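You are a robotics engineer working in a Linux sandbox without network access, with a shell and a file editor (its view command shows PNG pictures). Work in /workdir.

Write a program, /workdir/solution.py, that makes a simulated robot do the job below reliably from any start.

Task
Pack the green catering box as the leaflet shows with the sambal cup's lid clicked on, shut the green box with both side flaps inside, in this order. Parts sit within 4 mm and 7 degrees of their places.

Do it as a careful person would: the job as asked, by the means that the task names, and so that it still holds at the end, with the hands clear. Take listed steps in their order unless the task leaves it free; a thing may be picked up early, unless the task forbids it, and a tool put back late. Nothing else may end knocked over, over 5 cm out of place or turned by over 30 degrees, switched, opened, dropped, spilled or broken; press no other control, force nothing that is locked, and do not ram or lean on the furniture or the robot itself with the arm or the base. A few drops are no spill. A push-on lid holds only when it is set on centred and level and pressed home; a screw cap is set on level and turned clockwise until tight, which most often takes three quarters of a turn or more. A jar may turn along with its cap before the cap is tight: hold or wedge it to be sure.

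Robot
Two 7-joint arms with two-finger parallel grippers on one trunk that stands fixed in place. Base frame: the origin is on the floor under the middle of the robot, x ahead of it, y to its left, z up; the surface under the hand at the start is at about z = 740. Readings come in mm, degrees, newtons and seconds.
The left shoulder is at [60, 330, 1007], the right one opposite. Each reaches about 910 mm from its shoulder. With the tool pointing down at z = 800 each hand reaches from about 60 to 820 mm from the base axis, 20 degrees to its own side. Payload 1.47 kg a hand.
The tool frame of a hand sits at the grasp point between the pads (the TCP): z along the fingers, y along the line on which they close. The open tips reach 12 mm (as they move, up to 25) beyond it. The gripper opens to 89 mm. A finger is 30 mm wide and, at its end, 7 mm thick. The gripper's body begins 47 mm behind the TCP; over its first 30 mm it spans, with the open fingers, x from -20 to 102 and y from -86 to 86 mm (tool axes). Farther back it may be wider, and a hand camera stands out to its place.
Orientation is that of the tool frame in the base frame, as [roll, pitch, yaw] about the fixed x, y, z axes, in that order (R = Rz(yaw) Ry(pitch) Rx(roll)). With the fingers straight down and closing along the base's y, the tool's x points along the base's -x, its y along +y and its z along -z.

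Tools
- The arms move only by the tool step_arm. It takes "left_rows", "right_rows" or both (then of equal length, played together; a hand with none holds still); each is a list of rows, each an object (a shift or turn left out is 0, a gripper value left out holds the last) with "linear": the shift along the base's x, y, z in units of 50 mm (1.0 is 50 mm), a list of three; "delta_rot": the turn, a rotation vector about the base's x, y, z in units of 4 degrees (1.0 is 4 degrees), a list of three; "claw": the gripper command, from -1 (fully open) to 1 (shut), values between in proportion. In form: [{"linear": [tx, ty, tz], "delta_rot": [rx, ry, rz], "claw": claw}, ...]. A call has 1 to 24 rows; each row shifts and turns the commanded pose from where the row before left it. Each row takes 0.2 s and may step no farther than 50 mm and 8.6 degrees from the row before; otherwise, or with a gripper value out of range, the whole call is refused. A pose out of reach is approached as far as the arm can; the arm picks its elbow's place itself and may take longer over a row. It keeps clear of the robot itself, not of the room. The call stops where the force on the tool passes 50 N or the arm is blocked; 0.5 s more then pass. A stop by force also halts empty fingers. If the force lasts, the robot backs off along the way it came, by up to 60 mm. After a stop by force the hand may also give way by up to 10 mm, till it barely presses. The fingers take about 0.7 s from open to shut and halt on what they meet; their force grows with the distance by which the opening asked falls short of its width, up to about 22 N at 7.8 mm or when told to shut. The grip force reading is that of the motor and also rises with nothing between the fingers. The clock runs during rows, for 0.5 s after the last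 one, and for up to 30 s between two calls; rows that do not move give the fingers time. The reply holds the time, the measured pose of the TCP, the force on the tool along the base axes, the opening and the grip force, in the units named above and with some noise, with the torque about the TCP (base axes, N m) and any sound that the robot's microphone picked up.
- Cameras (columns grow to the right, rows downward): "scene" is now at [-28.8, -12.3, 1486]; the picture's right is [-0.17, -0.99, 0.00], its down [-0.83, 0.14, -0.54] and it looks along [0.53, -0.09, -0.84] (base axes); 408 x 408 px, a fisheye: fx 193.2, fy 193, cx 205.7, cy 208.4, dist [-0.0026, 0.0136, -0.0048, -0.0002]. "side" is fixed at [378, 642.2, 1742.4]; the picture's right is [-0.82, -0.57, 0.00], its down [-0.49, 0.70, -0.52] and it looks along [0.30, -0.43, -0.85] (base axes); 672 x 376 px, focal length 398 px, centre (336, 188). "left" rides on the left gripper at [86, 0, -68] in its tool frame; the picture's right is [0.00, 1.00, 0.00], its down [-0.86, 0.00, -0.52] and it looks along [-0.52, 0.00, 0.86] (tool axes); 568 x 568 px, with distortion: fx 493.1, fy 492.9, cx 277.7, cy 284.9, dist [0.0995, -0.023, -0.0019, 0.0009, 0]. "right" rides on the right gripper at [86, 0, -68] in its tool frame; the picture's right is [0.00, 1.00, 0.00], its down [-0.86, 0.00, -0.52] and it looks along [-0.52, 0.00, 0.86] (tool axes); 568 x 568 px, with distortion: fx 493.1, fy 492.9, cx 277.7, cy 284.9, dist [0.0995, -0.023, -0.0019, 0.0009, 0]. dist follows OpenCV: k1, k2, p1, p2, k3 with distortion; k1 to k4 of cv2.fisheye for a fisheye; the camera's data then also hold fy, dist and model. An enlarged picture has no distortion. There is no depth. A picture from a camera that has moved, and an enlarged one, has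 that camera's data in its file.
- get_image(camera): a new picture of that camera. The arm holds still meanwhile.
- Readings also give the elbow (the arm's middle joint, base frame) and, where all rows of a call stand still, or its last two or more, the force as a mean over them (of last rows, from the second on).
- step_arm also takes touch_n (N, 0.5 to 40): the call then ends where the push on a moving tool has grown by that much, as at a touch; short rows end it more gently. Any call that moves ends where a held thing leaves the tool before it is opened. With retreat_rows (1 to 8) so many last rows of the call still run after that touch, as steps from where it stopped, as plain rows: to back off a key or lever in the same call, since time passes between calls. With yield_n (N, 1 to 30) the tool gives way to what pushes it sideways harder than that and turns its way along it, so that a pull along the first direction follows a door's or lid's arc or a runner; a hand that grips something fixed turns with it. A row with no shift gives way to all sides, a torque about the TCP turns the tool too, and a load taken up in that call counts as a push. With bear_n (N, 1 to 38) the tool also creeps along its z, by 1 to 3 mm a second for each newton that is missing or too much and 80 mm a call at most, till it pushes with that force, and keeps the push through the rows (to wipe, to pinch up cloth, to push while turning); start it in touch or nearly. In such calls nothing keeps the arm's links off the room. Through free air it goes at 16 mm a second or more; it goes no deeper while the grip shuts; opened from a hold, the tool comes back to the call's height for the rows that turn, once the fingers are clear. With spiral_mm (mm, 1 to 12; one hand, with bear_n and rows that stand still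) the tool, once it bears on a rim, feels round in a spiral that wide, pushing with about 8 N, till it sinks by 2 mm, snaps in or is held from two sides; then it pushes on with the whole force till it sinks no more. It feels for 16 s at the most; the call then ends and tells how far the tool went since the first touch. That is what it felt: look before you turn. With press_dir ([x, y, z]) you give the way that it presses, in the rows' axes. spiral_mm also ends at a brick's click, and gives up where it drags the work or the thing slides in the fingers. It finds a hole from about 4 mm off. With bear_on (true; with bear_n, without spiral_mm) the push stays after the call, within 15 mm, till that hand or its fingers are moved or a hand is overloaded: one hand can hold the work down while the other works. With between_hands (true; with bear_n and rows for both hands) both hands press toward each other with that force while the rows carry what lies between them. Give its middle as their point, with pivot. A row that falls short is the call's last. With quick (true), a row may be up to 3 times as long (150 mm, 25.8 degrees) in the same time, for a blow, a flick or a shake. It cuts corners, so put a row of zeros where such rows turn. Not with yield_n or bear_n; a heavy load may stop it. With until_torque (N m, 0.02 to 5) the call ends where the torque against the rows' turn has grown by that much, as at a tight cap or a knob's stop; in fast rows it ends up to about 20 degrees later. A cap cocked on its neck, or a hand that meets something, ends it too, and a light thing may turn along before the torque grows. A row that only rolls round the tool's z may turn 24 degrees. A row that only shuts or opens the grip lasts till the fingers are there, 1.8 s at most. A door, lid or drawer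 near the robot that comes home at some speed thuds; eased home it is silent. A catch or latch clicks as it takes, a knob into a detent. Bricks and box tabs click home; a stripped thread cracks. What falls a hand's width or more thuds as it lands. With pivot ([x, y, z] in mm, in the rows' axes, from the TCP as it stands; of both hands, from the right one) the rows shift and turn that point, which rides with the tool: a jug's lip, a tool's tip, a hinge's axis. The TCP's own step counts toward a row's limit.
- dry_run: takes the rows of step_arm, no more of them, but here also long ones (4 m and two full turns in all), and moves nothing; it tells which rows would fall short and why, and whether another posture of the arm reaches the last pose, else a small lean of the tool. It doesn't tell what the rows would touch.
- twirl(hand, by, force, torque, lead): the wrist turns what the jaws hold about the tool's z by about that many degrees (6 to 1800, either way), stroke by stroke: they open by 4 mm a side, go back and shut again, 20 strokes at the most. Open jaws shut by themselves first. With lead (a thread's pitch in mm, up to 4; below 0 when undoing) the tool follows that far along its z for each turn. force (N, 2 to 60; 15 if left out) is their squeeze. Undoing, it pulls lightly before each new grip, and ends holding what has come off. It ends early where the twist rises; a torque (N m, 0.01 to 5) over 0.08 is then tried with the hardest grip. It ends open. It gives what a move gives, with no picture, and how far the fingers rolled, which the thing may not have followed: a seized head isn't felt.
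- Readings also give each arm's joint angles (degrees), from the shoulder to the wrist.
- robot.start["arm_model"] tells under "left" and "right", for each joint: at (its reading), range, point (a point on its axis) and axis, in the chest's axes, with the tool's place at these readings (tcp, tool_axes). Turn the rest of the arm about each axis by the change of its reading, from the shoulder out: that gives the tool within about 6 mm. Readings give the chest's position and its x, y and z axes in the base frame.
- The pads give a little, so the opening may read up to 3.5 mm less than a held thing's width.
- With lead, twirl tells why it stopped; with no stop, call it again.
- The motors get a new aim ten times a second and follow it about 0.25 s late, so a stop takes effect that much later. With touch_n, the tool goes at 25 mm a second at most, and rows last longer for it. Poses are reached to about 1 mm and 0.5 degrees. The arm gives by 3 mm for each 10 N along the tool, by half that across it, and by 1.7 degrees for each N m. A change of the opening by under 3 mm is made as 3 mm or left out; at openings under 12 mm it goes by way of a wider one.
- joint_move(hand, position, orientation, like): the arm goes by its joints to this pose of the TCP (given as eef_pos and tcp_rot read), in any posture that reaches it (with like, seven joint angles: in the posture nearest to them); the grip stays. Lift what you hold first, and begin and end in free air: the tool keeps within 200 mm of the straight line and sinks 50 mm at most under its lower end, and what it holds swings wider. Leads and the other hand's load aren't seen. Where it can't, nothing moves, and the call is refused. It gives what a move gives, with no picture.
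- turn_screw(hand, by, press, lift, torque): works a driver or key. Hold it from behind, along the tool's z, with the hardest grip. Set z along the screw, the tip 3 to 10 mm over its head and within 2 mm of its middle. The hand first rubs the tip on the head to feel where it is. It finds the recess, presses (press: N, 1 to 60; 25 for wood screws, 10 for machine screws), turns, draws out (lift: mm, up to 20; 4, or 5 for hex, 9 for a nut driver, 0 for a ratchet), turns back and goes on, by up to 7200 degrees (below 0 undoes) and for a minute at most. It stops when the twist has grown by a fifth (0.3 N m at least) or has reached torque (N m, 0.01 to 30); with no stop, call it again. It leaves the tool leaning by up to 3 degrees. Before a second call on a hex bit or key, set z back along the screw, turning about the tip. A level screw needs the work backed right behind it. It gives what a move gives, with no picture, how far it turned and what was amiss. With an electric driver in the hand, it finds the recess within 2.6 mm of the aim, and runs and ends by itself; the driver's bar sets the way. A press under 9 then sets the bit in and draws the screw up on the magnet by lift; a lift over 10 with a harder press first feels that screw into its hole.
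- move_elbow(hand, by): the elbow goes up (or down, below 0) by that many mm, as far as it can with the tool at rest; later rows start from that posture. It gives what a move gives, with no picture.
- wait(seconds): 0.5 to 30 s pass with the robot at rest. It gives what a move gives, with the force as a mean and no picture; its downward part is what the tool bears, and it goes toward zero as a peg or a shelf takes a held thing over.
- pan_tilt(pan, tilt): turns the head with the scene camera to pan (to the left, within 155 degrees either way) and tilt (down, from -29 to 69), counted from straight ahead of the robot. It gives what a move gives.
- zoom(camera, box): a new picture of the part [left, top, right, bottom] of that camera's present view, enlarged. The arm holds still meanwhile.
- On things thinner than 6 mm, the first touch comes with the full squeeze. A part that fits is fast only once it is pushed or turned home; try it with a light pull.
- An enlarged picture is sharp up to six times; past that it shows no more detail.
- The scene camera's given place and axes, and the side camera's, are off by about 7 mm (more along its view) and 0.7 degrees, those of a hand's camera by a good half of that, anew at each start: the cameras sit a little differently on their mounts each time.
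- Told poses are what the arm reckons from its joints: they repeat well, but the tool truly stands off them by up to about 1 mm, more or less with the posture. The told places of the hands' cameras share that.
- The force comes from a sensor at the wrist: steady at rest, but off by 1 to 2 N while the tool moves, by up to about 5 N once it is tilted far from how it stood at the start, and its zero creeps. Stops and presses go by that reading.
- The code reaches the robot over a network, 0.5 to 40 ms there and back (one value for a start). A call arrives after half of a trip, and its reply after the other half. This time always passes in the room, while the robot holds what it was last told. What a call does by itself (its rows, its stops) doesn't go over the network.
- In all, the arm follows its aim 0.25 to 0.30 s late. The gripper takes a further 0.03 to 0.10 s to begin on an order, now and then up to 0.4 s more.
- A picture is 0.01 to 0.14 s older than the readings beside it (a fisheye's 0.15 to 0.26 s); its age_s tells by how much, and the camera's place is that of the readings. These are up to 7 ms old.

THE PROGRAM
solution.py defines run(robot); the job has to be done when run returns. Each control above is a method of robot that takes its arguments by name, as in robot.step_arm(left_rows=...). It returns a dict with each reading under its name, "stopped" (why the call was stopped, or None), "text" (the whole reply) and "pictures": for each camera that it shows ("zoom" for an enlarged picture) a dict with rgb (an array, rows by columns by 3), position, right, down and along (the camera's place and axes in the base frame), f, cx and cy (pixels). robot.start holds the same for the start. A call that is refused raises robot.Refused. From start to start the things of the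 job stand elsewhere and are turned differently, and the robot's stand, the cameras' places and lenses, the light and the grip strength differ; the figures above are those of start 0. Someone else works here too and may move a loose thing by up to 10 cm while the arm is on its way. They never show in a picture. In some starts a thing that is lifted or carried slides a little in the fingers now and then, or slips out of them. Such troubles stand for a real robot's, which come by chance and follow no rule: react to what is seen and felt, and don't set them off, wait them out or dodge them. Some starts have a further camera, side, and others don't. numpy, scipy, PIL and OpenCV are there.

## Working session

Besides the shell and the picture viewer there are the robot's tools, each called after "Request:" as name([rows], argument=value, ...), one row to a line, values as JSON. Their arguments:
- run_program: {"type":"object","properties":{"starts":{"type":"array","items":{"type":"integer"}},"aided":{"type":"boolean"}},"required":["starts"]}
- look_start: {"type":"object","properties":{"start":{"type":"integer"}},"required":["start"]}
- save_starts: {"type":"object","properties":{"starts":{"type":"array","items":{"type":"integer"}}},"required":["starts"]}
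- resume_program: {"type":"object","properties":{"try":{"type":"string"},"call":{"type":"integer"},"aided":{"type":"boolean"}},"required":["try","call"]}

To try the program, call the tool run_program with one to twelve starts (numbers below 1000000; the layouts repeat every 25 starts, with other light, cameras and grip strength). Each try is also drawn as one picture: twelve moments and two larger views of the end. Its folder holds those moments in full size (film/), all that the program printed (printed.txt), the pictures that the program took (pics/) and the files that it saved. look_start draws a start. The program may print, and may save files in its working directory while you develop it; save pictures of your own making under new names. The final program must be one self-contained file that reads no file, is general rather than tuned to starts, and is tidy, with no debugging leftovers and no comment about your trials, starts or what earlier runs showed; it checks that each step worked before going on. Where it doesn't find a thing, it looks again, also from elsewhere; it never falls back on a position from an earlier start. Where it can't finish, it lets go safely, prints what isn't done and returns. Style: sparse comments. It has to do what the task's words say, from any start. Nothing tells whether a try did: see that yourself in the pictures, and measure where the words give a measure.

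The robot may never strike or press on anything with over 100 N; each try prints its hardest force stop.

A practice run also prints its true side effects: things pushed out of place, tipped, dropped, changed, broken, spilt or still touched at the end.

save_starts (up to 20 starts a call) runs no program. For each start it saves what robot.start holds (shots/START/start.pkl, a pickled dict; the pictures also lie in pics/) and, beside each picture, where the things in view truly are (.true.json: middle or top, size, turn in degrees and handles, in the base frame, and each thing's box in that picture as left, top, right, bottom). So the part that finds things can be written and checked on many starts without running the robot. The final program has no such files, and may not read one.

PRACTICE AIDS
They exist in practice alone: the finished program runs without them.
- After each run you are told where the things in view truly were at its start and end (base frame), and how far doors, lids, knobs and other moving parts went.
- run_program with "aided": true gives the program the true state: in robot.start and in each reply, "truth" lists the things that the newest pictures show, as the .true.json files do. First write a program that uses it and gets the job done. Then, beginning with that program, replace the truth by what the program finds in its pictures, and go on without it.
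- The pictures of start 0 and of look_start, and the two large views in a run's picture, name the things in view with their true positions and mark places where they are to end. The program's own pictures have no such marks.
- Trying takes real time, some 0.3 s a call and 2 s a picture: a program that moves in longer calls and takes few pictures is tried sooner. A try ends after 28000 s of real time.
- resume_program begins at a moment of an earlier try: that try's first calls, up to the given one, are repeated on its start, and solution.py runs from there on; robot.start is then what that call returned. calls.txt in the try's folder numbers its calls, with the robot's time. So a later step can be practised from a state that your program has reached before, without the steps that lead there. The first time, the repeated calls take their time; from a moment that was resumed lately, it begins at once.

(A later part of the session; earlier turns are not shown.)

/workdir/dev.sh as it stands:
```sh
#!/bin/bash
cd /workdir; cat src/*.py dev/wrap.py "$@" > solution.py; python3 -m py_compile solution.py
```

```bash
cd /workdir && ./dev.sh && cat dev/env.py dev/v5.py dev/l1.py dev/res.py dev/ed.py
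```

```text
import sys,time; sys.path.insert(0,'/workdir/dev')
from dv import *
import os
exec(''.join(open(f'/workdir/src/{n}').read() for n in sorted(os.listdir('/workdir/src')) if n.endswith('.py')))
np.set_printoptions(precision=1, suppress=True, linewidth=200)
STARTS=(0,1,2,4,5,8,10,14,15,17,18)
class FakeRobot:
    def __init__(s,start): s.start=start
def setup(k):
    d=data(k); rig=Rig(FakeRobot(d['start'])); views={}
    for s in d['shots']:
        arm=getattr(rig,s['hand']); rig.state[arm.name+'_grip_width']=s['width']
        v=views[SHORT.get(s['tag'],s['tag']),s['hand'][0]]=View(arm,s['pic']); v.near=[]
    T={SHORT[n]:shift(*t['centre'][:2],t['foot_top_z'][0])@rz(t['yaw']) for n,t in d['truth'].items() if n in SHORT}
    return rig,views,T
def balance(rig,V):
    for a in rig.arms:
        px=np.concatenate([v.raw[:350:4,::4].reshape(-1,3) for key,v in V.items() if v.arm is a and key[0].startswith('sur')])+1
        a.grey=(np.median(px/px[:,1:2],0)*np.median(px[:,1])).astype(np.float32)
def draw(v,parts,im=None,z=1,col=(255,0,255),cover=(),common=False):
    if im is None: im=cv2.resize(((np.asarray(v.picture['rgb'])/255.)**0.8*255).astype(np.uint8),None,fx=z,fy=z,interpolation=cv2.INTER_CUBIC)
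    a,b,s,n=v.outline(parts,4 if z==1 else 2,common=common); P=np.vstack(parts); P=P[a]+s*(P[b]-P[a]); uv=v.project(P)[~hidden(list(cover),P,v.camera[:3,3])]
    for u in ((uv+0.5)*z-0.5).round().astype(int):
        if 0<=u[0]<im.shape[1] and 0<=u[1]<im.shape[0]: im[u[1]:u[1]+1+(z>2),u[0]:u[0]+1+(z>2)]=col
    return im
def crop(v,P,half,im,z):
    u=(v.project(P)*z).astype(int); h=half*z; im=np.pad(im,((h,h),(h,h),(0,0))); u=np.clip(u,0,568*z-1); return im[u[1]:u[1]+2*h,u[0]:u[0]+2*h]
def calibrated(k):
    rig,V,T=setup(k); balance(rig,V); f=f'/workdir/data/cal{k}.npy'
    if os.path.exists(f): x=np.load(f)
    else:
        sc=Scene(); sc.at=T; ft=[]; terms=[]
        for key,v in V.items():
            i=0 if v.arm is rig.left else 6
            def cam(x,v=v,i=i): return nudged(v.tool@v.arm.told_mount,x[i:i+6])
            terms.append((v,'box',v.fingers(),lambda x,cam=cam:(cam(x),[apply(T['box']@shift(x[12],x[13],0)@rz(x[14]),p) for p in box_form(105+x[15],[0,0])])))
            terms.append((v,'liner',v.fingers()+sc.blocks('liner'),lambda x,cam=cam:(cam(x),[apply(T['liner']@shift(x[16],x[17],0)@rz(x[18]),FORMS['liner'][0])])))
            if key[0].startswith('sur'): ft.append((v,'fingers',carried(v.tool,[finger_blocks(v.width)[i] for i in (1,6)]),lambda x,v=v,cam=cam:(cam(x),[apply(v.tool,p) for p in pad_form(v.width)])))
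        x,q,n=adjust(ft,np.zeros(12),[3,3,5,.3,.3,.3]*2,[45,30,15,6,3,3])
        x,q,n=adjust(terms+ft,np.r_[x,np.zeros(7)],[5,5,8,1,1,1]*2+[3,3,1,2]+[3,3,1],[10,6,3,3]); np.save(f,x)
    rig.left.mount=nudged(rig.left.told_mount,x[:6]); rig.right.mount=nudged(rig.right.told_mount,x[6:12])
    return rig,V,T
SH={v:k for k,v in SHORT.items()}
def load(run):
    import glob,pickle
    d=pickle.load(open(glob.glob(f'/workdir/runs/*{run}/shots.pkl')[-1] if '_' in run else sorted(glob.glob(f'/workdir/runs/*_start{run}/shots.pkl'))[-1],'rb'))
    rig=Rig(FakeRobot(d['start'])); V=[]
    for s in d['shots']:
        arm=getattr(rig,s['hand']); rig.state[arm.name+'_grip_width']=s['width']; arm.load=s['load'] and Load(s['load'][0],s['load'][1],Scene().shape(s['load'][0]),None); s['pic']['rgb']=cv2.imdecode(s['pic']['rgb'],1)
        v=View(arm,s['pic']); v.near=s.get('near',[]); v.s=s; v.index=len(V); arm.mount=s['mount']; arm.grey=s['grey']; V.append(v)
        v.T={n:shift(*t['centre'][:2],t['foot_top_z'][0])@rz(t['yaw']) for n,t in s['truth'].items() if n in SH}
    return rig,V
def bright(v,z=1,g=0.6): return cv2.resize(((np.asarray(v.picture['rgb'])/255.)**g*255).astype(np.uint8),None,fx=z,fy=z,interpolation=cv2.INTER_CUBIC)
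exec(open('/workdir/dev/env.py').read())
rig,V=load(sys.argv[1]); ims=[bright(V[int(i)]) for i in sys.argv[3:]]
save(ims,int(sys.argv[2]),1560//int(sys.argv[2]))
import sys,re,glob,numpy as np,pickle
run=sys.argv[1]
rows={}
for f in sorted(glob.glob(f'/workdir/runs/{run}_start*/log.txt')):
    s=f.split('start')[1].split('/')[0]; b=None
    for l in open(f):
        m=re.search(r'(BEFORE|AFTER|RESULT) (\w+)\[([^\]]*)\](-?\d+)?( tilt (\d+))?',l)
        if not m: continue
        v=[float(x) for x in m[3].split()]+[float(m[4] or 0),float(m[6] or 0)]
        if m[1]=='BEFORE': b=v
        elif m[1]=='AFTER': a=v
        elif b and abs(v[0])<20 and abs(v[1])<20: rows.setdefault(m[2],[]).append(f"{s}:({b[0]:.0f},{b[1]:.0f},{b[2]:.0f},{b[3]:.0f}d,t{b[4]:.0f})>({a[0]:.0f},{a[1]:.0f},{a[3]:.0f}d,t{a[4]:.0f})>({v[0]:.0f},{v[1]:.0f})"); b=None
for k,v in rows.items(): print(k,' '.join(v).replace('-0,','0,').replace('-0)','0)'))


class Proxy:
    def __init__(s,robot,start): s.robot,s.start=robot,start
    def __getattr__(s,k): return getattr(s.robot,k)
def resumed(robot,path):
    global START
    st=pickle.load(open(path,'rb')); START=st['start']; job=Job(Proxy(robot,START))
    job.rig.wall=st.get('wall',-500); job.scene.at.update(st['at']); job.scene.trodden[:]=st.get('trodden',[]); job.scene.clicked=st.get('clicked'); job.scene.dishes=st.get('dishes',[]); job.scene.hinges[:]=st.get('hinges',(107,0,0))
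    for a,(m,t,g) in zip(job.arms,st['mounts']): a.mount,a.told_mount,a.grey=m,t,g
    job.rig.call('wait',seconds=0.5)
    return job
def run(robot):
    job=resumed(robot,RESUME); t=_time.process_time()
    try: experiment(job)
    except Exception: log(traceback.format_exc()); print(traceback.format_exc()[-300:])
    pickle.dump(dict(shots=SHOTS,start=START),open('shots.pkl','wb'))
    print(f"t={J[0].rig.state['time']:.0f} cpu={_time.process_time()-t:.0f}")
def state(tag):
    r=J[0].rig.call('get_image',camera='scene')
    print(tag,joints(),*[a.read('contact_force') for a in J[0].arms],*[a.width for a in J[0].arms],*[f"{t['name']}:{t.get('now')}" for t in r.get('truth',[]) if 'now' in t])
def sub(path,old,new):
    path='/workdir/'+path; s=open(path).read(); assert s.count(old)==1,(path,old,s.count(old)); open(path,'w').write(s.replace(old,new))
def between(path,a,b,new):
    path='/workdir/'+path; s=open(path).read(); i=s.index(a); j=s.index(b,i) if b else len(s); open(path,'w').write(s[:i]+new+s[j:])
```

Request:
run_program(starts=[0,1,2,3,4,5,6,7], aided=true)

```text
start 0: the program ran to its end; ended at 176 s after 133 calls; force stops 0; side effects: none; picture: runs/032_start0/film.png
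truly, at the start (base frame, mm): green catering box middle [452.0, 110.0, 769.0], turned -27.0 degrees; divided liner middle [453.0, 334.0, 753.0], turned 92.0 degrees; paper rice parcel middle [698.0, 314.0, 764.0], turned -96.0 degrees; baby cucumber middle [607.0, -250.0, 756.0], turned -17.0 degrees; fried drumstick middle [686.0, 204.0, 760.0], turned -88.0 degrees; sambal cup middle [609.0, -98.0, 755.0], turned -180.0 degrees; fried tofu middle [599.0, -314.0, 758.0], turned -102.0 degrees; fried tempeh middle [591.0, -377.0, 760.0], turned -93.0 degrees; sambal cup lid middle [810.0, 30.0, 745.0], turned 100.0 degrees; lid side flap middle [381.0, 241.0, 856.0], turned to -0.0 degrees (shut 101.0, open 0.0); box lid middle [491.0, 186.0, 865.0], turned to -8.1 degrees (shut 97.0, open 0.0); lid side flap middle [600.0, 128.0, 856.0], turned to -0.0 degrees (shut 101.0, open 0.0); shallow steel dish middle [691.0, 249.0, 746.0], turned -96.0 degrees
truly, at the end (base frame, mm): green catering box middle [450.0, 105.0, 769.0], turned -27.0 degrees; divided liner middle [453.0, 334.0, 753.0], turned 92.0 degrees; paper rice parcel middle [698.0, 314.0, 764.0], turned -96.0 degrees; baby cucumber middle [607.0, -250.0, 756.0], turned -17.0 degrees; fried drumstick middle [686.0, 204.0, 760.0], turned -88.0 degrees; sambal cup middle [609.0, -98.0, 755.0], turned -180.0 degrees; fried tofu middle [599.0, -314.0, 758.0], turned -102.0 degrees; fried tempeh middle [591.0, -377.0, 760.0], turned -93.0 degrees; sambal cup lid middle [810.0, 30.0, 745.0], turned 100.0 degrees; box lid middle [494.0, 190.0, 861.0], turned to -16.5 degrees (shut 97.0, open 0.0); lid side flap middle [601.0, 130.0, 853.0], turned to -0.0 degrees (shut 101.0, open 0.0); lid side flap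 middle [383.0, 243.0, 853.0], turned to -0.0 degrees (shut 101.0, open 0.0); shallow steel dish middle [691.0, 249.0, 746.0], turned -96.0 degrees; shallow steel dish middle [599.0, -314.0, 746.0], turned -97.0 degrees
truly, parts that move: lid side flap turns from 101 (shut) to 0 (open) degrees: -0 at the start, -0 to -0 on the way, -0 at the end; box lid turns from 97 (shut) to 0 (open) degrees: -8.1 at the start, -16.5 to -8.1 on the way, -16.5 at the end; lid side flap turns from 101 (shut) to 0 (open) degrees: -0 at the start, -0 to -0 on the way, -0 at the end; lid side flap turns from 101 (shut) to 0 (open) degrees: -0 at the start, -0 to -0 on the way, -0 at the end; lid side flap turns from 101 (shut) to 0 (open) degrees: -0 at the start, -0 to -0 on the way, -0 at the end; lid side flap turns from 101 (shut) to 0 (open) degrees: -0 at the start, -0 to -0 on the way, -0 at the end; lid side flap turns from 101 (shut) to 0 (open) degrees: -0 at the start, -0 to -0 on the way, -0 at the end; lid side flap turns from 101 (shut) to 0 (open) degrees: -0 at the start, -0 to -0 on the way, -0 at the end
Trying again: the box is not between the fingers
Trying again: the box is not between the fingers
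Trying again: the box is not between the fingers
Trying again: the box is not between the fingers
Trying again: the box is not between the fingers
Not done: the box is not between the fingers
t=176 cpu=37 line[-101.3  205.4   -1.5]119 drum[134.4 161.9  -0.5]-61 rice[181.9 281.1  -0.5]-69 cup[233.4 -84.2  -4.5] cap[354.4 121.1 -27.5] tofu[ 280.6 -280.7   -1. ]-75 temp[ 271.7 -340.5   -0.5]-66 cucu[ 356.7 -204.2   -1. ]10

start 1: the program ran to its end; ended at 386 s after 294 calls; force stops 0; side effects: meal cup lid is still touched; picture: runs/032_start1/film.png
truly, at the start (base frame, mm): green catering box middle [616.0, 5.0, 769.0], turned 97.0 degrees; divided liner middle [415.0, 288.0, 753.0], turned -171.0 degrees; paper rice parcel middle [703.0, 417.0, 764.0], turned -83.0 degrees; baby cucumber middle [684.0, -200.0, 756.0], turned -32.0 degrees; fried drumstick middle [717.0, 308.0, 760.0], turned -75.0 degrees; sambal cup middle [772.0, 139.0, 755.0], turned 128.0 degrees; fried tofu middle [659.0, -260.0, 758.0], turned -117.0 degrees; fried tempeh middle [635.0, -319.0, 760.0], turned -108.0 degrees; sambal cup lid middle [509.0, -171.0, 745.0], turned -100.0 degrees; lid side flap middle [548.0, -128.0, 856.0], turned to -0.0 degrees (shut 101.0, open 0.0); box lid middle [530.0, -7.0, 865.0], turned to -8.1 degrees (shut 97.0, open 0.0); lid side flap middle [516.0, 116.0, 856.0], turned to -0.0 degrees (shut 101.0, open 0.0); shallow steel dish middle [659.0, -260.0, 746.0], turned -112.0 degrees; shallow steel dish middle [711.0, 353.0, 746.0], turned -83.0 degrees
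truly, at the end (base frame, mm): green catering box middle [467.0, 36.0, 769.0], turned -90.0 degrees; divided liner middle [465.0, 37.0, 754.0], turned -90.0 degrees; paper rice parcel middle [707.0, 363.0, 764.0], turned -77.0 degrees; baby cucumber middle [684.0, -200.0, 756.0], turned -32.0 degrees; fried drumstick middle [500.0, 5.0, 760.0], turned -90.0 degrees; sambal cup middle [441.0, 37.0, 759.0], turned 36.0 degrees; fried tofu middle [659.0, -260.0, 758.0], turned -117.0 degrees; fried tempeh middle [635.0, -319.0, 760.0], turned -108.0 degrees; sambal cup lid middle [509.0, -173.0, 818.0], turned -100.0 degrees; lid side flap middle [552.0, -87.0, 856.0], turned to -0.0 degrees (shut 101.0, open 0.0); shallow steel dish middle [659.0, -260.0, 746.0], turned -112.0 degrees; box lid middle [555.0, 36.0, 864.0], turned to -9.9 degrees (shut 97.0, open 0.0); lid side flap middle [554.0, 158.0, 856.0], turned to -0.0 degrees (shut 101.0, open 0.0); sweet soy bottle middle [921.0, -350.0, 829.0], turned -90.0 degrees
truly, parts that move: lid side flap turns from 101 (shut) to 0 (open) degrees: -0 at the start, -0 to -0 on the way, -0 at the end; box lid turns from 97 (shut) to 0 (open) degrees: -8.1 at the start, -9.9 to -8.1 on the way, -9.9 at the end; lid side flap turns from 101 (shut) to 0 (open) degrees: -0 at the start, -0 to -0 on the way, -0 at the end; lid side flap turns from 101 (shut) to 0 (open) degrees: -0 at the start, -0 to -0 on the way, -0 at the end; lid side flap turns from 101 (shut) to 0 (open) degrees: -0 at the start, -0 to -0 on the way, -0 at the end; lid side flap turns from 101 (shut) to 0 (open) degrees: -0 at the start, -0 to -0 on the way, -0 at the end; lid side flap turns from 101 (shut) to 0 (open) degrees: -0 at the start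, -0 to -0 on the way, -0 at the end; lid side flap turns from 101 (shut) to 0 (open) degrees: -0 at the start, -0 to -0 on the way, -0 at the end
Trying again: the rice slipped out of the fingers
Trying again: stopped in row 5 (left hand): the force on the tool changed by as much as was asked; the commanded pose now lies on the row's line, as far along as the tool got
Trying again: the rice is not where it was
Trying again: the rice slipped out of the fingers
Trying again: the rice slipped out of the fingers
SKIP rice the rice slipped out of the fingers

    try: r=f(self,*a,**k)
           ~^^^^^^^^^^^^^
  File "solution.py", line 1327, in bring
    self.travel(arm, *aside * (capping and tilt_of(above) < 165), above)
                      ~~~~~~^~~~~~~~~~~~~~~~~~~~~~~~~~~~~~~~~~~~
TypeError: can't multiply sequence by non-int of type 'numpy.bool'

t=386 cpu=37 line[-1.  -2.  -0.5]0 drum[ 0.1 -0.5 -0.5]0 rice[-271.2  222.3   -0.5]13 cup[-1.4 -1.5 -0.5] cap[208.6  66.5  45.5] tofu[253.6 217.   -1. ]-27 temp[282.2 193.   -0.5]-18 cucu[291.6 257.8  -1. ]58

start 2: the program ran to its end; ended at 196 s after 138 calls; force stops 0; side effects: none; picture: runs/032_start2/film.png
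truly, at the start (base frame, mm): green catering box middle [413.0, 93.0, 769.0], turned 41.0 degrees; divided liner middle [543.0, 384.0, 753.0], turned -62.0 degrees; paper rice parcel middle [736.0, 353.0, 764.0], turned -91.0 degrees; baby cucumber middle [648.0, -221.0, 756.0], turned -17.0 degrees; fried drumstick middle [735.0, 243.0, 760.0], turned -83.0 degrees; sambal cup middle [537.0, -82.0, 755.0], turned 150.0 degrees; fried tofu middle [640.0, -285.0, 758.0], turned -102.0 degrees; fried tempeh middle [633.0, -348.0, 760.0], turned -93.0 degrees; sambal cup lid middle [636.0, 93.0, 745.0], turned -65.0 degrees; lid side flap middle [451.0, 237.0, 856.0], turned to -0.0 degrees (shut 101.0, open 0.0); box lid middle [357.0, 158.0, 865.0], turned to -8.1 degrees (shut 97.0, open 0.0); lid side flap middle [265.0, 77.0, 856.0], turned to -0.0 degrees (shut 101.0, open 0.0); shallow steel dish middle [735.0, 288.0, 746.0], turned -91.0 degrees
truly, at the end (base frame, mm): green catering box middle [414.0, 93.0, 769.0], turned 41.0 degrees; divided liner middle [543.0, 384.0, 753.0], turned -62.0 degrees; paper rice parcel middle [736.0, 353.0, 764.0], turned -91.0 degrees; baby cucumber middle [648.0, -221.0, 756.0], turned -17.0 degrees; fried drumstick middle [735.0, 243.0, 760.0], turned -83.0 degrees; sambal cup middle [537.0, -82.0, 755.0], turned 150.0 degrees; fried tofu middle [640.0, -285.0, 758.0], turned -102.0 degrees; fried tempeh middle [633.0, -348.0, 760.0], turned -93.0 degrees; sambal cup lid middle [636.0, 93.0, 745.0], turned -65.0 degrees; box lid middle [354.0, 163.0, 863.0], turned to -12.9 degrees (shut 97.0, open 0.0); lid side flap middle [449.0, 240.0, 855.0], turned to -0.0 degrees (shut 101.0, open 0.0); lid side flap middle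 [262.0, 81.0, 855.0], turned to -0.0 degrees (shut 101.0, open 0.0); shallow steel dish middle [735.0, 288.0, 746.0], turned -91.0 degrees; shallow steel dish middle [640.0, -285.0, 746.0], turned -97.0 degrees
truly, parts that move: lid side flap turns from 101 (shut) to 0 (open) degrees: -0 at the start, -0 to -0 on the way, -0 at the end; box lid turns from 97 (shut) to 0 (open) degrees: -8.1 at the start, -12.9 to -8.1 on the way, -12.9 at the end; lid side flap turns from 101 (shut) to 0 (open) degrees: -0 at the start, -0 to -0 on the way, -0 at the end; lid side flap turns from 101 (shut) to 0 (open) degrees: -0 at the start, -0 to -0 on the way, -0 at the end; lid side flap turns from 101 (shut) to 0 (open) degrees: -0 at the start, -0 to -0 on the way, -0 at the end; lid side flap turns from 101 (shut) to 0 (open) degrees: -0 at the start, -0 to -0 on the way, -0 at the end; lid side flap turns from 101 (shut) to 0 (open) degrees: -0 at the start, -0 to -0 on the way, -0 at the end; lid side flap turns from 101 (shut) to 0 (open) degrees: -0 at the start, -0 to -0 on the way, -0 at the end
Trying again: the box is not between the fingers
Trying again: the box is not between the fingers
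Trying again: the box is not between the fingers
Trying again: the box is not between the fingers
Trying again: the box is not between the fingers
Not done: the box is not between the fingers
t=196 cpu=37 line[288.3 135.   -1.5]-103 drum[ 309.8 -130.9   -0.5]-124 rice[469.4 -32.7  -0.5]48 cup[ -22.4 -188.3   -4.5] cap[ 167.1 -121.1  -27.5] tofu[-119.8 -408.5   -1. ]37 temp[-196.8 -451.5   -0.5]46 cucu[  26.2 -349.7   -1. ]-58

start 3: the program ran to its end; ended at 205 s after 138 calls; force stops 0; side effects: none; picture: runs/032_start3/film.png
truly, at the start (base frame, mm): green catering box middle [506.0, 7.0, 769.0], turned 111.0 degrees; divided liner middle [439.0, 311.0, 753.0], turned 115.0 degrees; paper rice parcel middle [726.0, 358.0, 764.0], turned -106.0 degrees; baby cucumber middle [679.0, -246.0, 756.0], turned 12.0 degrees; fried drumstick middle [696.0, 252.0, 760.0], turned -98.0 degrees; sambal cup middle [438.0, -223.0, 755.0], turned -96.0 degrees; fried tofu middle [703.0, -306.0, 758.0], turned -73.0 degrees; fried tempeh middle [727.0, -364.0, 760.0], turned -64.0 degrees; sambal cup lid middle [505.0, -176.0, 745.0], turned -8.0 degrees; box lid middle [426.0, -24.0, 865.0], turned to -8.1 degrees (shut 97.0, open 0.0); lid side flap middle [472.0, -138.0, 856.0], turned to -0.0 degrees (shut 101.0, open 0.0); lid side flap middle [384.0, 92.0, 856.0], turned to -0.0 degrees (shut 101.0, open 0.0)
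truly, at the end (base frame, mm): green catering box middle [503.0, 7.0, 769.0], turned 110.0 degrees; divided liner middle [439.0, 311.0, 753.0], turned 115.0 degrees; paper rice parcel middle [726.0, 358.0, 764.0], turned -106.0 degrees; baby cucumber middle [679.0, -246.0, 756.0], turned 12.0 degrees; fried drumstick middle [696.0, 252.0, 760.0], turned -98.0 degrees; sambal cup middle [438.0, -223.0, 755.0], turned -96.0 degrees; fried tofu middle [703.0, -306.0, 758.0], turned -73.0 degrees; fried tempeh middle [727.0, -364.0, 760.0], turned -64.0 degrees; sambal cup lid middle [505.0, -176.0, 745.0], turned -8.0 degrees; box lid middle [415.0, -24.0, 862.0], turned to -14.4 degrees (shut 97.0, open 0.0); lid side flap middle [459.0, -139.0, 854.0], turned to -0.0 degrees (shut 101.0, open 0.0); lid side flap middle [376.0, 92.0, 854.0], turned to -0.0 degrees (shut 101.0, open 0.0); shallow steel dish middle [703.0, -306.0, 746.0], turned -68.0 degrees; shallow steel dish middle [708.0, 295.0, 746.0], turned -106.0 degrees
truly, parts that move: box lid turns from 97 (shut) to 0 (open) degrees: -8.1 at the start, -14.4 to -8.1 on the way, -14.4 at the end; lid side flap turns from 101 (shut) to 0 (open) degrees: -0 at the start, -0 to -0 on the way, -0 at the end; lid side flap turns from 101 (shut) to 0 (open) degrees: -0 at the start, -0 to -0 on the way, -0 at the end; lid side flap turns from 101 (shut) to 0 (open) degrees: -0 at the start, -0 to -0 on the way, -0 at the end; lid side flap turns from 101 (shut) to 0 (open) degrees: -0 at the start, -0 to -0 on the way, -0 at the end; lid side flap turns from 101 (shut) to 0 (open) degrees: -0 at the start, -0 to -0 on the way, -0 at the end; lid side flap turns from 101 (shut) to 0 (open) degrees: -0 at the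 start, -0 to -0 on the way, -0 at the end; lid side flap turns from 101 (shut) to 0 (open) degrees: -0 at the start, -0 to -0 on the way, -0 at the end
Trying again: the box is not between the fingers
Trying again: the box is not between the fingers
Trying again: the box is not between the fingers
Trying again: the box is not between the fingers
Trying again: the box is not between the fingers
Not done: the box is not between the fingers
t=205 cpu=38 line[307.6 -43.8  -1.5]5 drum[ 133.3 -298.7   -0.5]152 rice[ 309.4 -347.3   -0.5]-36 cup[-194.3  164.2   -4.5] cap[-173.    85.2  -27.5] tofu[-404.9  -55.9   -1. ]-3 temp[-498.   -58.6   -0.5]6 cucu[-242.3  -38.1   -1. ]82

start 4: the program ran to its end; ended at 271 s after 143 calls; force stops 0; side effects: none; picture: runs/032_start4/film.png
truly, at the start (base frame, mm): green catering box middle [490.0, -71.0, 769.0], turned -44.0 degrees; divided liner middle [809.0, -7.0, 753.0], turned 105.0 degrees; paper rice parcel middle [576.0, 343.0, 764.0], turned -66.0 degrees; baby cucumber middle [775.0, -210.0, 756.0], turned -15.0 degrees; fried drumstick middle [620.0, 242.0, 760.0], turned -58.0 degrees; sambal cup middle [660.0, 23.0, 755.0], turned -137.0 degrees; fried tofu middle [770.0, -274.0, 758.0], turned -100.0 degrees; fried tempeh middle [764.0, -337.0, 760.0], turned -91.0 degrees; sambal cup lid middle [648.0, -335.0, 745.0], turned -144.0 degrees; lid side flap middle [461.0, 76.0, 856.0], turned to -0.0 degrees (shut 101.0, open 0.0); box lid middle [550.0, -9.0, 865.0], turned to -8.1 degrees (shut 97.0, open 0.0); lid side flap middle [637.0, -96.0, 856.0], turned to -0.0 degrees (shut 101.0, open 0.0)
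truly, at the end (base frame, mm): green catering box middle [489.0, -74.0, 769.0], turned -46.0 degrees; divided liner middle [809.0, -7.0, 753.0], turned 105.0 degrees; paper rice parcel middle [576.0, 343.0, 764.0], turned -66.0 degrees; baby cucumber middle [775.0, -210.0, 756.0], turned -15.0 degrees; fried drumstick middle [620.0, 242.0, 760.0], turned -58.0 degrees; sambal cup middle [660.0, 23.0, 755.0], turned -137.0 degrees; fried tofu middle [770.0, -274.0, 758.0], turned -100.0 degrees; fried tempeh middle [764.0, -337.0, 760.0], turned -91.0 degrees; sambal cup lid middle [648.0, -335.0, 745.0], turned -144.0 degrees; box lid middle [556.0, -8.0, 862.0], turned to -14.1 degrees (shut 97.0, open 0.0); lid side flap middle [468.0, 77.0, 854.0], turned to -0.0 degrees (shut 101.0, open 0.0); lid side flap middle [639.0, -98.0, 854.0], turned to -0.0 degrees (shut 101.0, open 0.0); shallow steel dish middle [770.0, -274.0, 746.0], turned -95.0 degrees; shallow steel dish middle [602.0, 283.0, 746.0], turned -66.0 degrees
truly, parts that move: lid side flap turns from 101 (shut) to 0 (open) degrees: -0 at the start, -0 to -0 on the way, -0 at the end; box lid turns from 97 (shut) to 0 (open) degrees: -8.1 at the start, -14.1 to -8.1 on the way, -14.1 at the end; lid side flap turns from 101 (shut) to 0 (open) degrees: -0 at the start, -0 to -0 on the way, -0 at the end; lid side flap turns from 101 (shut) to 0 (open) degrees: -0 at the start, -0 to -0 on the way, -0 at the end; lid side flap turns from 101 (shut) to 0 (open) degrees: -0 at the start, -0 to -0 on the way, -0 at the end; lid side flap turns from 101 (shut) to 0 (open) degrees: -0 at the start, -0 to -0 on the way, -0 at the end; lid side flap turns from 101 (shut) to 0 (open) degrees: -0 at the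 start, -0 to -0 on the way, -0 at the end; lid side flap turns from 101 (shut) to 0 (open) degrees: -0 at the start, -0 to -0 on the way, -0 at the end
Trying again: the box is not between the fingers
Trying again: the box is not between the fingers
Trying again: the box is not between the fingers
Trying again: the box is not between the fingers
Trying again: the box is not between the fingers
Not done: the box is not between the fingers
t=271 cpu=77 line[174.1 276.7  -1.5]151 drum[-167.2  280.2   -0.5]-12 rice[-183.7  334.6   -0.5]-20 cup[ 48.6 214.9  -4.5] cap[297.8 -42.4 -27.5] tofu[296.7  88.2  -1. ]-54 temp[307.4  40.1  -0.5]-45 cucu[352.1 152.1  -1. ]31

start 5: the program ran to its end; ended at 649 s after 513 calls; force stops 0; side effects: meal cup lid is still touched; picture: runs/032_start5/film.png
truly, at the start (base frame, mm): green catering box middle [720.0, 20.0, 769.0], turned 70.0 degrees; divided liner middle [444.0, 131.0, 753.0], turned -143.0 degrees; paper rice parcel middle [728.0, 373.0, 764.0], turned -89.0 degrees; baby cucumber middle [706.0, -190.0, 756.0], turned -10.0 degrees; fried drumstick middle [731.0, 263.0, 760.0], turned -81.0 degrees; sambal cup middle [645.0, -469.0, 755.0], turned -64.0 degrees; fried tofu middle [706.0, -255.0, 758.0], turned -95.0 degrees; fried tempeh middle [706.0, -318.0, 760.0], turned -86.0 degrees; sambal cup lid middle [470.0, -226.0, 745.0], turned -62.0 degrees; lid side flap middle [599.0, -67.0, 856.0], turned to -0.0 degrees (shut 101.0, open 0.0); box lid middle [639.0, 49.0, 865.0], turned to -8.1 degrees (shut 97.0, open 0.0); lid side flap middle [683.0, 164.0, 856.0], turned to -0.0 degrees (shut 101.0, open 0.0); shallow steel dish middle [706.0, -255.0, 746.0], turned -90.0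 degrees
truly, at the end (base frame, mm): green catering box middle [467.0, -1.0, 769.0], turned -91.0 degrees; divided liner middle [466.0, 0.0, 754.0], turned -91.0 degrees; paper rice parcel middle [486.0, 56.0, 763.0], turned 91.0 degrees; baby cucumber middle [706.0, -190.0, 756.0], turned -10.0 degrees; fried drumstick middle [500.0, -31.0, 760.0], turned -89.0 degrees; sambal cup middle [446.0, -2.0, 758.0], turned -144.0 degrees; fried tofu middle [706.0, -255.0, 758.0], turned -95.0 degrees; fried tempeh middle [706.0, -318.0, 760.0], turned -86.0 degrees; sambal cup lid middle [468.0, -228.0, 817.0], turned -62.0 degrees; lid side flap middle [561.0, -126.0, 851.0], turned to -0.1 degrees (shut 101.0, open 0.0); box lid middle [568.0, -3.0, 859.0], turned to -20.7 degrees (shut 97.0, open 0.0); shallow steel dish middle [706.0, -255.0, 746.0], turned -90.0 degrees; lid side flap middle [566.0, 120.0, 851.0], turned to -0.1 degrees (shut 101.0, open 0.0)
truly, parts that move: lid side flap turns from 101 (shut) to 0 (open) degrees: -0 at the start, -0 to -0 on the way, -0 at the end; box lid turns from 97 (shut) to 0 (open) degrees: -8.1 at the start, -20.7 to -8.1 on the way, -20.7 at the end; lid side flap turns from 101 (shut) to 0 (open) degrees: -0 at the start, -0 to -0 on the way, -0 at the end; lid side flap turns from 101 (shut) to 0 (open) degrees: -0 at the start, -0 to -0 on the way, -0 at the end; lid side flap turns from 101 (shut) to 0 (open) degrees: -0 at the start, -0 to -0 on the way, -0 at the end; lid side flap turns from 101 (shut) to 0 (open) degrees: -0 at the start, -0 to -0 on the way, -0 at the end; lid side flap turns from 101 (shut) to 0 (open) degrees: -0 at the start, -0 to -0 on the way, -0 at the end; lid side flap turns from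 101 (shut) to 0 (open) degrees: -0 at the start, -0 to -0 on the way, -0 at the end
Trying again: the liner is not where it was
Trying again: the rice slipped out of the fingers
Trying again: the rice slipped out of the fingers

    try: r=f(self,*a,**k)
           ~^^^^^^^^^^^^^
  File "solution.py", line 1327, in bring
    self.travel(arm, *aside * (capping and tilt_of(above) < 165), above)
                      ~~~~~~^~~~~~~~~~~~~~~~~~~~~~~~~~~~~~~~~~~~
TypeError: can't multiply sequence by non-int of type 'numpy.bool'

t=649 cpu=51 line[-1.  -1.  -0.5]0 drum[-1.5  0.  -0.5]2 rice[-1.5  0.3 -1.5]2 cup[ 1.   3.5 -1.5] cap[226.5  29.5  44.5] tofu[207.4 268.4  -1. ]-4 temp[240.  269.5  -0.5]5 cucu[240.4 283.1  -1. ]81

start 6: the program ran to its end; ended at 178 s after 126 calls; force stops 0; side effects: none; picture: runs/032_start6/film.png
truly, at the start (base frame, mm): green catering box middle [519.0, -57.0, 769.0], turned 148.0 degrees; divided liner middle [445.0, 223.0, 753.0], turned 88.0 degrees; paper rice parcel middle [723.0, 285.0, 764.0], turned -113.0 degrees; baby cucumber middle [673.0, -334.0, 756.0], turned -16.0 degrees; fried drumstick middle [681.0, 184.0, 760.0], turned -105.0 degrees; sambal cup middle [523.0, -250.0, 755.0], turned -126.0 degrees; fried tofu middle [666.0, -398.0, 758.0], turned -101.0 degrees; fried tempeh middle [660.0, -461.0, 760.0], turned -92.0 degrees; sambal cup lid middle [710.0, -141.0, 745.0], turned 2.0 degrees; box lid middle [473.0, -130.0, 865.0], turned to -8.1 degrees (shut 97.0, open 0.0); lid side flap middle [370.0, -63.0, 856.0], turned to -0.0 degrees (shut 101.0, open 0.0); lid side flap middle [578.0, -194.0, 856.0], turned to -0.0 degrees (shut 101.0, open 0.0); shallow steel dish middle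 [698.0, 225.0, 746.0], turned -113.0 degrees
truly, at the end (base frame, mm): green catering box middle [517.0, -60.0, 769.0], turned 147.0 degrees; divided liner middle [445.0, 223.0, 753.0], turned 88.0 degrees; paper rice parcel middle [723.0, 285.0, 764.0], turned -113.0 degrees; baby cucumber middle [673.0, -334.0, 756.0], turned -16.0 degrees; fried drumstick middle [681.0, 184.0, 760.0], turned -105.0 degrees; sambal cup middle [523.0, -250.0, 755.0], turned -126.0 degrees; fried tofu middle [666.0, -398.0, 758.0], turned -101.0 degrees; fried tempeh middle [660.0, -461.0, 760.0], turned -92.0 degrees; sambal cup lid middle [710.0, -141.0, 745.0], turned 2.0 degrees; box lid middle [467.0, -138.0, 863.0], turned to -13.3 degrees (shut 97.0, open 0.0); lid side flap middle [572.0, -201.0, 855.0], turned to -0.0 degrees (shut 101.0, open 0.0); lid side flap middle [365.0, -69.0, 855.0], turned to -0.0 degrees (shut 101.0, open 0.0); shallow steel dish middle [698.0, 225.0, 746.0], turned -113.0 degrees; shallow steel dish middle [666.0, -398.0, 746.0], turned -96.0 degrees
truly, parts that move: box lid turns from 97 (shut) to 0 (open) degrees: -8.1 at the start, -13.3 to -8.1 on the way, -13.3 at the end; lid side flap turns from 101 (shut) to 0 (open) degrees: -0 at the start, -0 to -0 on the way, -0 at the end; lid side flap turns from 101 (shut) to 0 (open) degrees: -0 at the start, -0 to -0 on the way, -0 at the end; lid side flap turns from 101 (shut) to 0 (open) degrees: -0 at the start, -0 to -0 on the way, -0 at the end; lid side flap turns from 101 (shut) to 0 (open) degrees: -0 at the start, -0 to -0 on the way, -0 at the end; lid side flap turns from 101 (shut) to 0 (open) degrees: -0 at the start, -0 to -0 on the way, -0 at the end; lid side flap turns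 from 101 (shut) to 0 (open) degrees: -0 at the start, -0 to -0 on the way, -0 at the end; lid side flap turns from 101 (shut) to 0 (open) degrees: -0 at the start, -0 to -0 on the way, -0 at the end
Trying again: the box is not between the fingers
Trying again: the box is not between the fingers
Trying again: the box is not between the fingers
Trying again: the box is not between the fingers
Trying again: the box is not between the fingers
Not done: the box is not between the fingers
t=178 cpu=36 line[ 214.5 -198.1   -1.5]-59 drum[ -35.6 -327.5   -0.5]108 rice[  70.9 -419.2   -0.5]-80 cup[-108.9  180.6   -4.5] cap[-206.4  -12.7  -27.5] tofu[-351.4  227.3   -1. ]-68 temp[-411.1  283.4   -0.5]-59 cucu[-224.5  185.6   -1. ]17

start 7: the program ran to its end; ended at 176 s after 130 calls; force stops 0; side effects: none; picture: runs/032_start7/film.png
truly, at the start (base frame, mm): green catering box middle [572.0, 22.0, 769.0], turned -91.0 degrees; divided liner middle [423.0, 340.0, 753.0], turned -163.0 degrees; paper rice parcel middle [718.0, 375.0, 764.0], turned -89.0 degrees; baby cucumber middle [787.0, -109.0, 756.0], turned -25.0 degrees; fried drumstick middle [719.0, 265.0, 760.0], turned -81.0 degrees; sambal cup middle [488.0, -226.0, 755.0], turned -159.0 degrees; fried tofu middle [771.0, -172.0, 758.0], turned -110.0 degrees; fried tempeh middle [754.0, -233.0, 760.0], turned -101.0 degrees; sambal cup lid middle [581.0, -344.0, 745.0], turned 122.0 degrees; lid side flap middle [654.0, -103.0, 856.0], turned to -0.0 degrees (shut 101.0, open 0.0); lid side flap middle [658.0, 143.0, 856.0], turned to -0.0 degrees (shut 101.0, open 0.0); box lid middle [658.0, 20.0, 865.0], turned to -8.1 degrees (shut 97.0, open 0.0); shallow steel dish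 middle [771.0, -172.0, 746.0], turned -105.0 degrees; shallow steel dish middle [719.0, 310.0, 746.0], turned -89.0 degrees
truly, at the end (base frame, mm): green catering box middle [572.0, 22.0, 769.0], turned -90.0 degrees; divided liner middle [423.0, 340.0, 753.0], turned -163.0 degrees; paper rice parcel middle [718.0, 375.0, 764.0], turned -89.0 degrees; baby cucumber middle [787.0, -109.0, 756.0], turned -25.0 degrees; fried drumstick middle [719.0, 265.0, 760.0], turned -81.0 degrees; sambal cup middle [488.0, -226.0, 755.0], turned -159.0 degrees; fried tofu middle [771.0, -172.0, 758.0], turned -110.0 degrees; fried tempeh middle [754.0, -233.0, 760.0], turned -101.0 degrees; sambal cup lid middle [581.0, -344.0, 745.0], turned 122.0 degrees; box lid middle [667.0, 22.0, 862.0], turned to -15.1 degrees (shut 97.0, open 0.0); lid side flap middle [664.0, 145.0, 854.0], turned to -0.0 degrees (shut 101.0, open 0.0); lid side flap middle [663.0, -101.0, 854.0], turned to -0.0 degrees (shut 101.0, open 0.0); shallow steel dish middle [771.0, -172.0, 746.0], turned -105.0 degrees; shallow steel dish middle [719.0, 310.0, 746.0], turned -89.0 degrees
truly, parts that move: lid side flap turns from 101 (shut) to 0 (open) degrees: -0 at the start, -0 to -0 on the way, -0 at the end; lid side flap turns from 101 (shut) to 0 (open) degrees: -0 at the start, -0 to -0 on the way, -0 at the end; box lid turns from 97 (shut) to 0 (open) degrees: -8.1 at the start, -15.1 to -8.1 on the way, -15.1 at the end; lid side flap turns from 101 (shut) to 0 (open) degrees: -0 at the start, -0 to -0 on the way, -0 at the end; lid side flap turns from 101 (shut) to 0 (open) degrees: -0 at the start, -0 to -0 on the way, -0 at the end; lid side flap turns from 101 (shut) to 0 (open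) degrees: -0 at the start, -0 to -0 on the way, -0 at the end; lid side flap turns from 101 (shut) to 0 (open) degrees: -0 at the start, -0 to -0 on the way, -0 at the end; lid side flap turns from 101 (shut) to 0 (open) degrees: -0 at the start, -0 to -0 on the way, -0 at the end
Trying again: the box is not between the fingers
Trying again: the box is not between the fingers
Trying again: the box is not between the fingers
Trying again: the box is not between the fingers
Trying again: the box is not between the fingers
Not done: the box is not between the fingers
t=176 cpu=36 line[-318.  -149.    -1.5]-73 drum[-273.9  113.5   -0.5]9 rice[-297.2  128.3   -0.5]1 cup[247.6 -59.5  -4.5] cap[365.6  33.5 -27.5] tofu[151.6 224.   -1. ]-20 temp[182.2 207.   -0.5]-11 cucu[186.6 255.8  -1. ]65
```

```bash
cd /workdir && for s in 0 1 2 3 4 5 6 7; do echo == $s; grep -E "grip |POSTURE|STOP" runs/032_start$s/log.txt | cut -c1-200 | head -12; done
```

```text
== 0
[31 58]   grip 0 0.4 17.6
[51 81]   grip 0 0.4 17.1
[71 104]   grip 0 0.4 16.9
[91 128]   grip 0 0.4 17.3
[111 151]   grip 0 0.4 17.7
[131 174]   grip 0 0.4 17.4
== 1
[31 56]   grip 0 1.5 23.8
[69 109]   grip 0 1.9 24.8
[99 150]   grip 36.5 38.9 4.2
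[131 187]   grip 50 50.7 2.4
[133 189] STOP step_arm stopped in row 3 (left hand): the held thing left the tool; the commanded pose is now the measured one l[-8,43,0,77,0,59,-1] r[-6,-18,0,102,13,96,86]
[155 216] STOP step_arm stopped in row 5 (left hand): the force on the tool changed by as much as was asked; the commanded pose now lies on the row's line, as far along as the tool got l[-8,46,0,78,0,
[184 258]   grip 50 51.1 3.1
[186 260] STOP step_arm stopped in row 3 (left hand): the held thing left the tool; the commanded pose is now the measured one l[-2,44,-1,76,0,60,8] r[-6,-18,0,102,13,96,86]
[212 291]   grip 50 51.1 3.6
[214 294] STOP step_arm stopped in row 3 (left hand): the held thing left the tool; the commanded pose is now the measured one l[-2,44,-1,76,1,60,8] r[-6,-18,0,102,13,96,86]
[241 325]   grip 50 50.7 2.6
[243 327] STOP step_arm stopped in row 3 (left hand): the held thing left the tool; the commanded pose is now the measured one l[-2,43,-1,78,1,59,9] r[-6,-18,0,102,13,96,86]
== 2
[31 58]   grip 0 0.3 16.1
[52 85]   grip 0 0.3 15.9
[73 112]   grip 0 0.3 16.0
[94 139]   grip 0 0.3 16.8
[115 167]   grip 0 0.3 16.3
[136 194]   grip 0 0.3 15.8
== 3
[36 64]   grip 0 0.3 20.1
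[56 92]   grip 0 0.3 20.0
[76 119]   grip 0 0.3 20.1
[96 147]   grip 0 0.3 20.0
[116 175]   grip 0 0.3 20.1
[136 203]   grip 0 0.3 20.2
== 4
[31 64]   grip 0 0.4 17.2
[53 105]   grip 0 0.4 16.8
[75 145]   grip 0 0.4 16.8
[97 187]   grip 0 0.4 17.4
[119 228]   grip 0 0.4 17.0
[141 269]   grip 0 0.4 17.2
== 5
[31 55]   grip 0 2.0 24.1
[56 82]   grip 0 1.7 23.8
[66 96] STOP step_arm stopped in row 3 (right hand): the force on the tool changed by as much as was asked; the commanded pose now lies on the row's line, as far along as the tool got l[-4,-18,-2,102,
[112 174]   grip 0 2.0 24.0
[122 185] STOP step_arm stopped in row 3 (left hand): the force on the tool changed by as much as was asked; the commanded pose now lies on the row's line, as far along as the tool got l[25,24,12,121,
[134 200]   grip 15 15.2 0.1
[141 210]   grip 0 2.0 24.5
[158 229]   grip 15 14.9 0.0
[167 238]   grip 0 2.0 24.7
[196 274]   grip 36.5 38.9 4.0
[229 313]   grip 50 50.8 3.2
[231 314] STOP step_arm stopped in row 3 (left hand): the held thing left the tool; the commanded pose is now the measured one l[-4,48,0,69,0,63,-2] r[-6,-18,0,103,13,96,85]
== 6
[27 50]   grip 0 0.4 17.8
[47 75]   grip 0 0.4 17.1
[67 101]   grip 0 0.4 16.7
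[84 125]   grip 0 0.4 17.4
[104 150]   grip 0 0.4 17.3
[124 176]   grip 0 0.4 16.5
== 7
[31 58]   grip 0 0.4 22.9
[48 80]   grip 0 0.4 23.1
[68 103]   grip 0 0.4 22.9
[88 126]   grip 0 0.4 22.9
[108 150]   grip 0 0.4 23.9
[128 174]   grip 0 0.4 23.5
```

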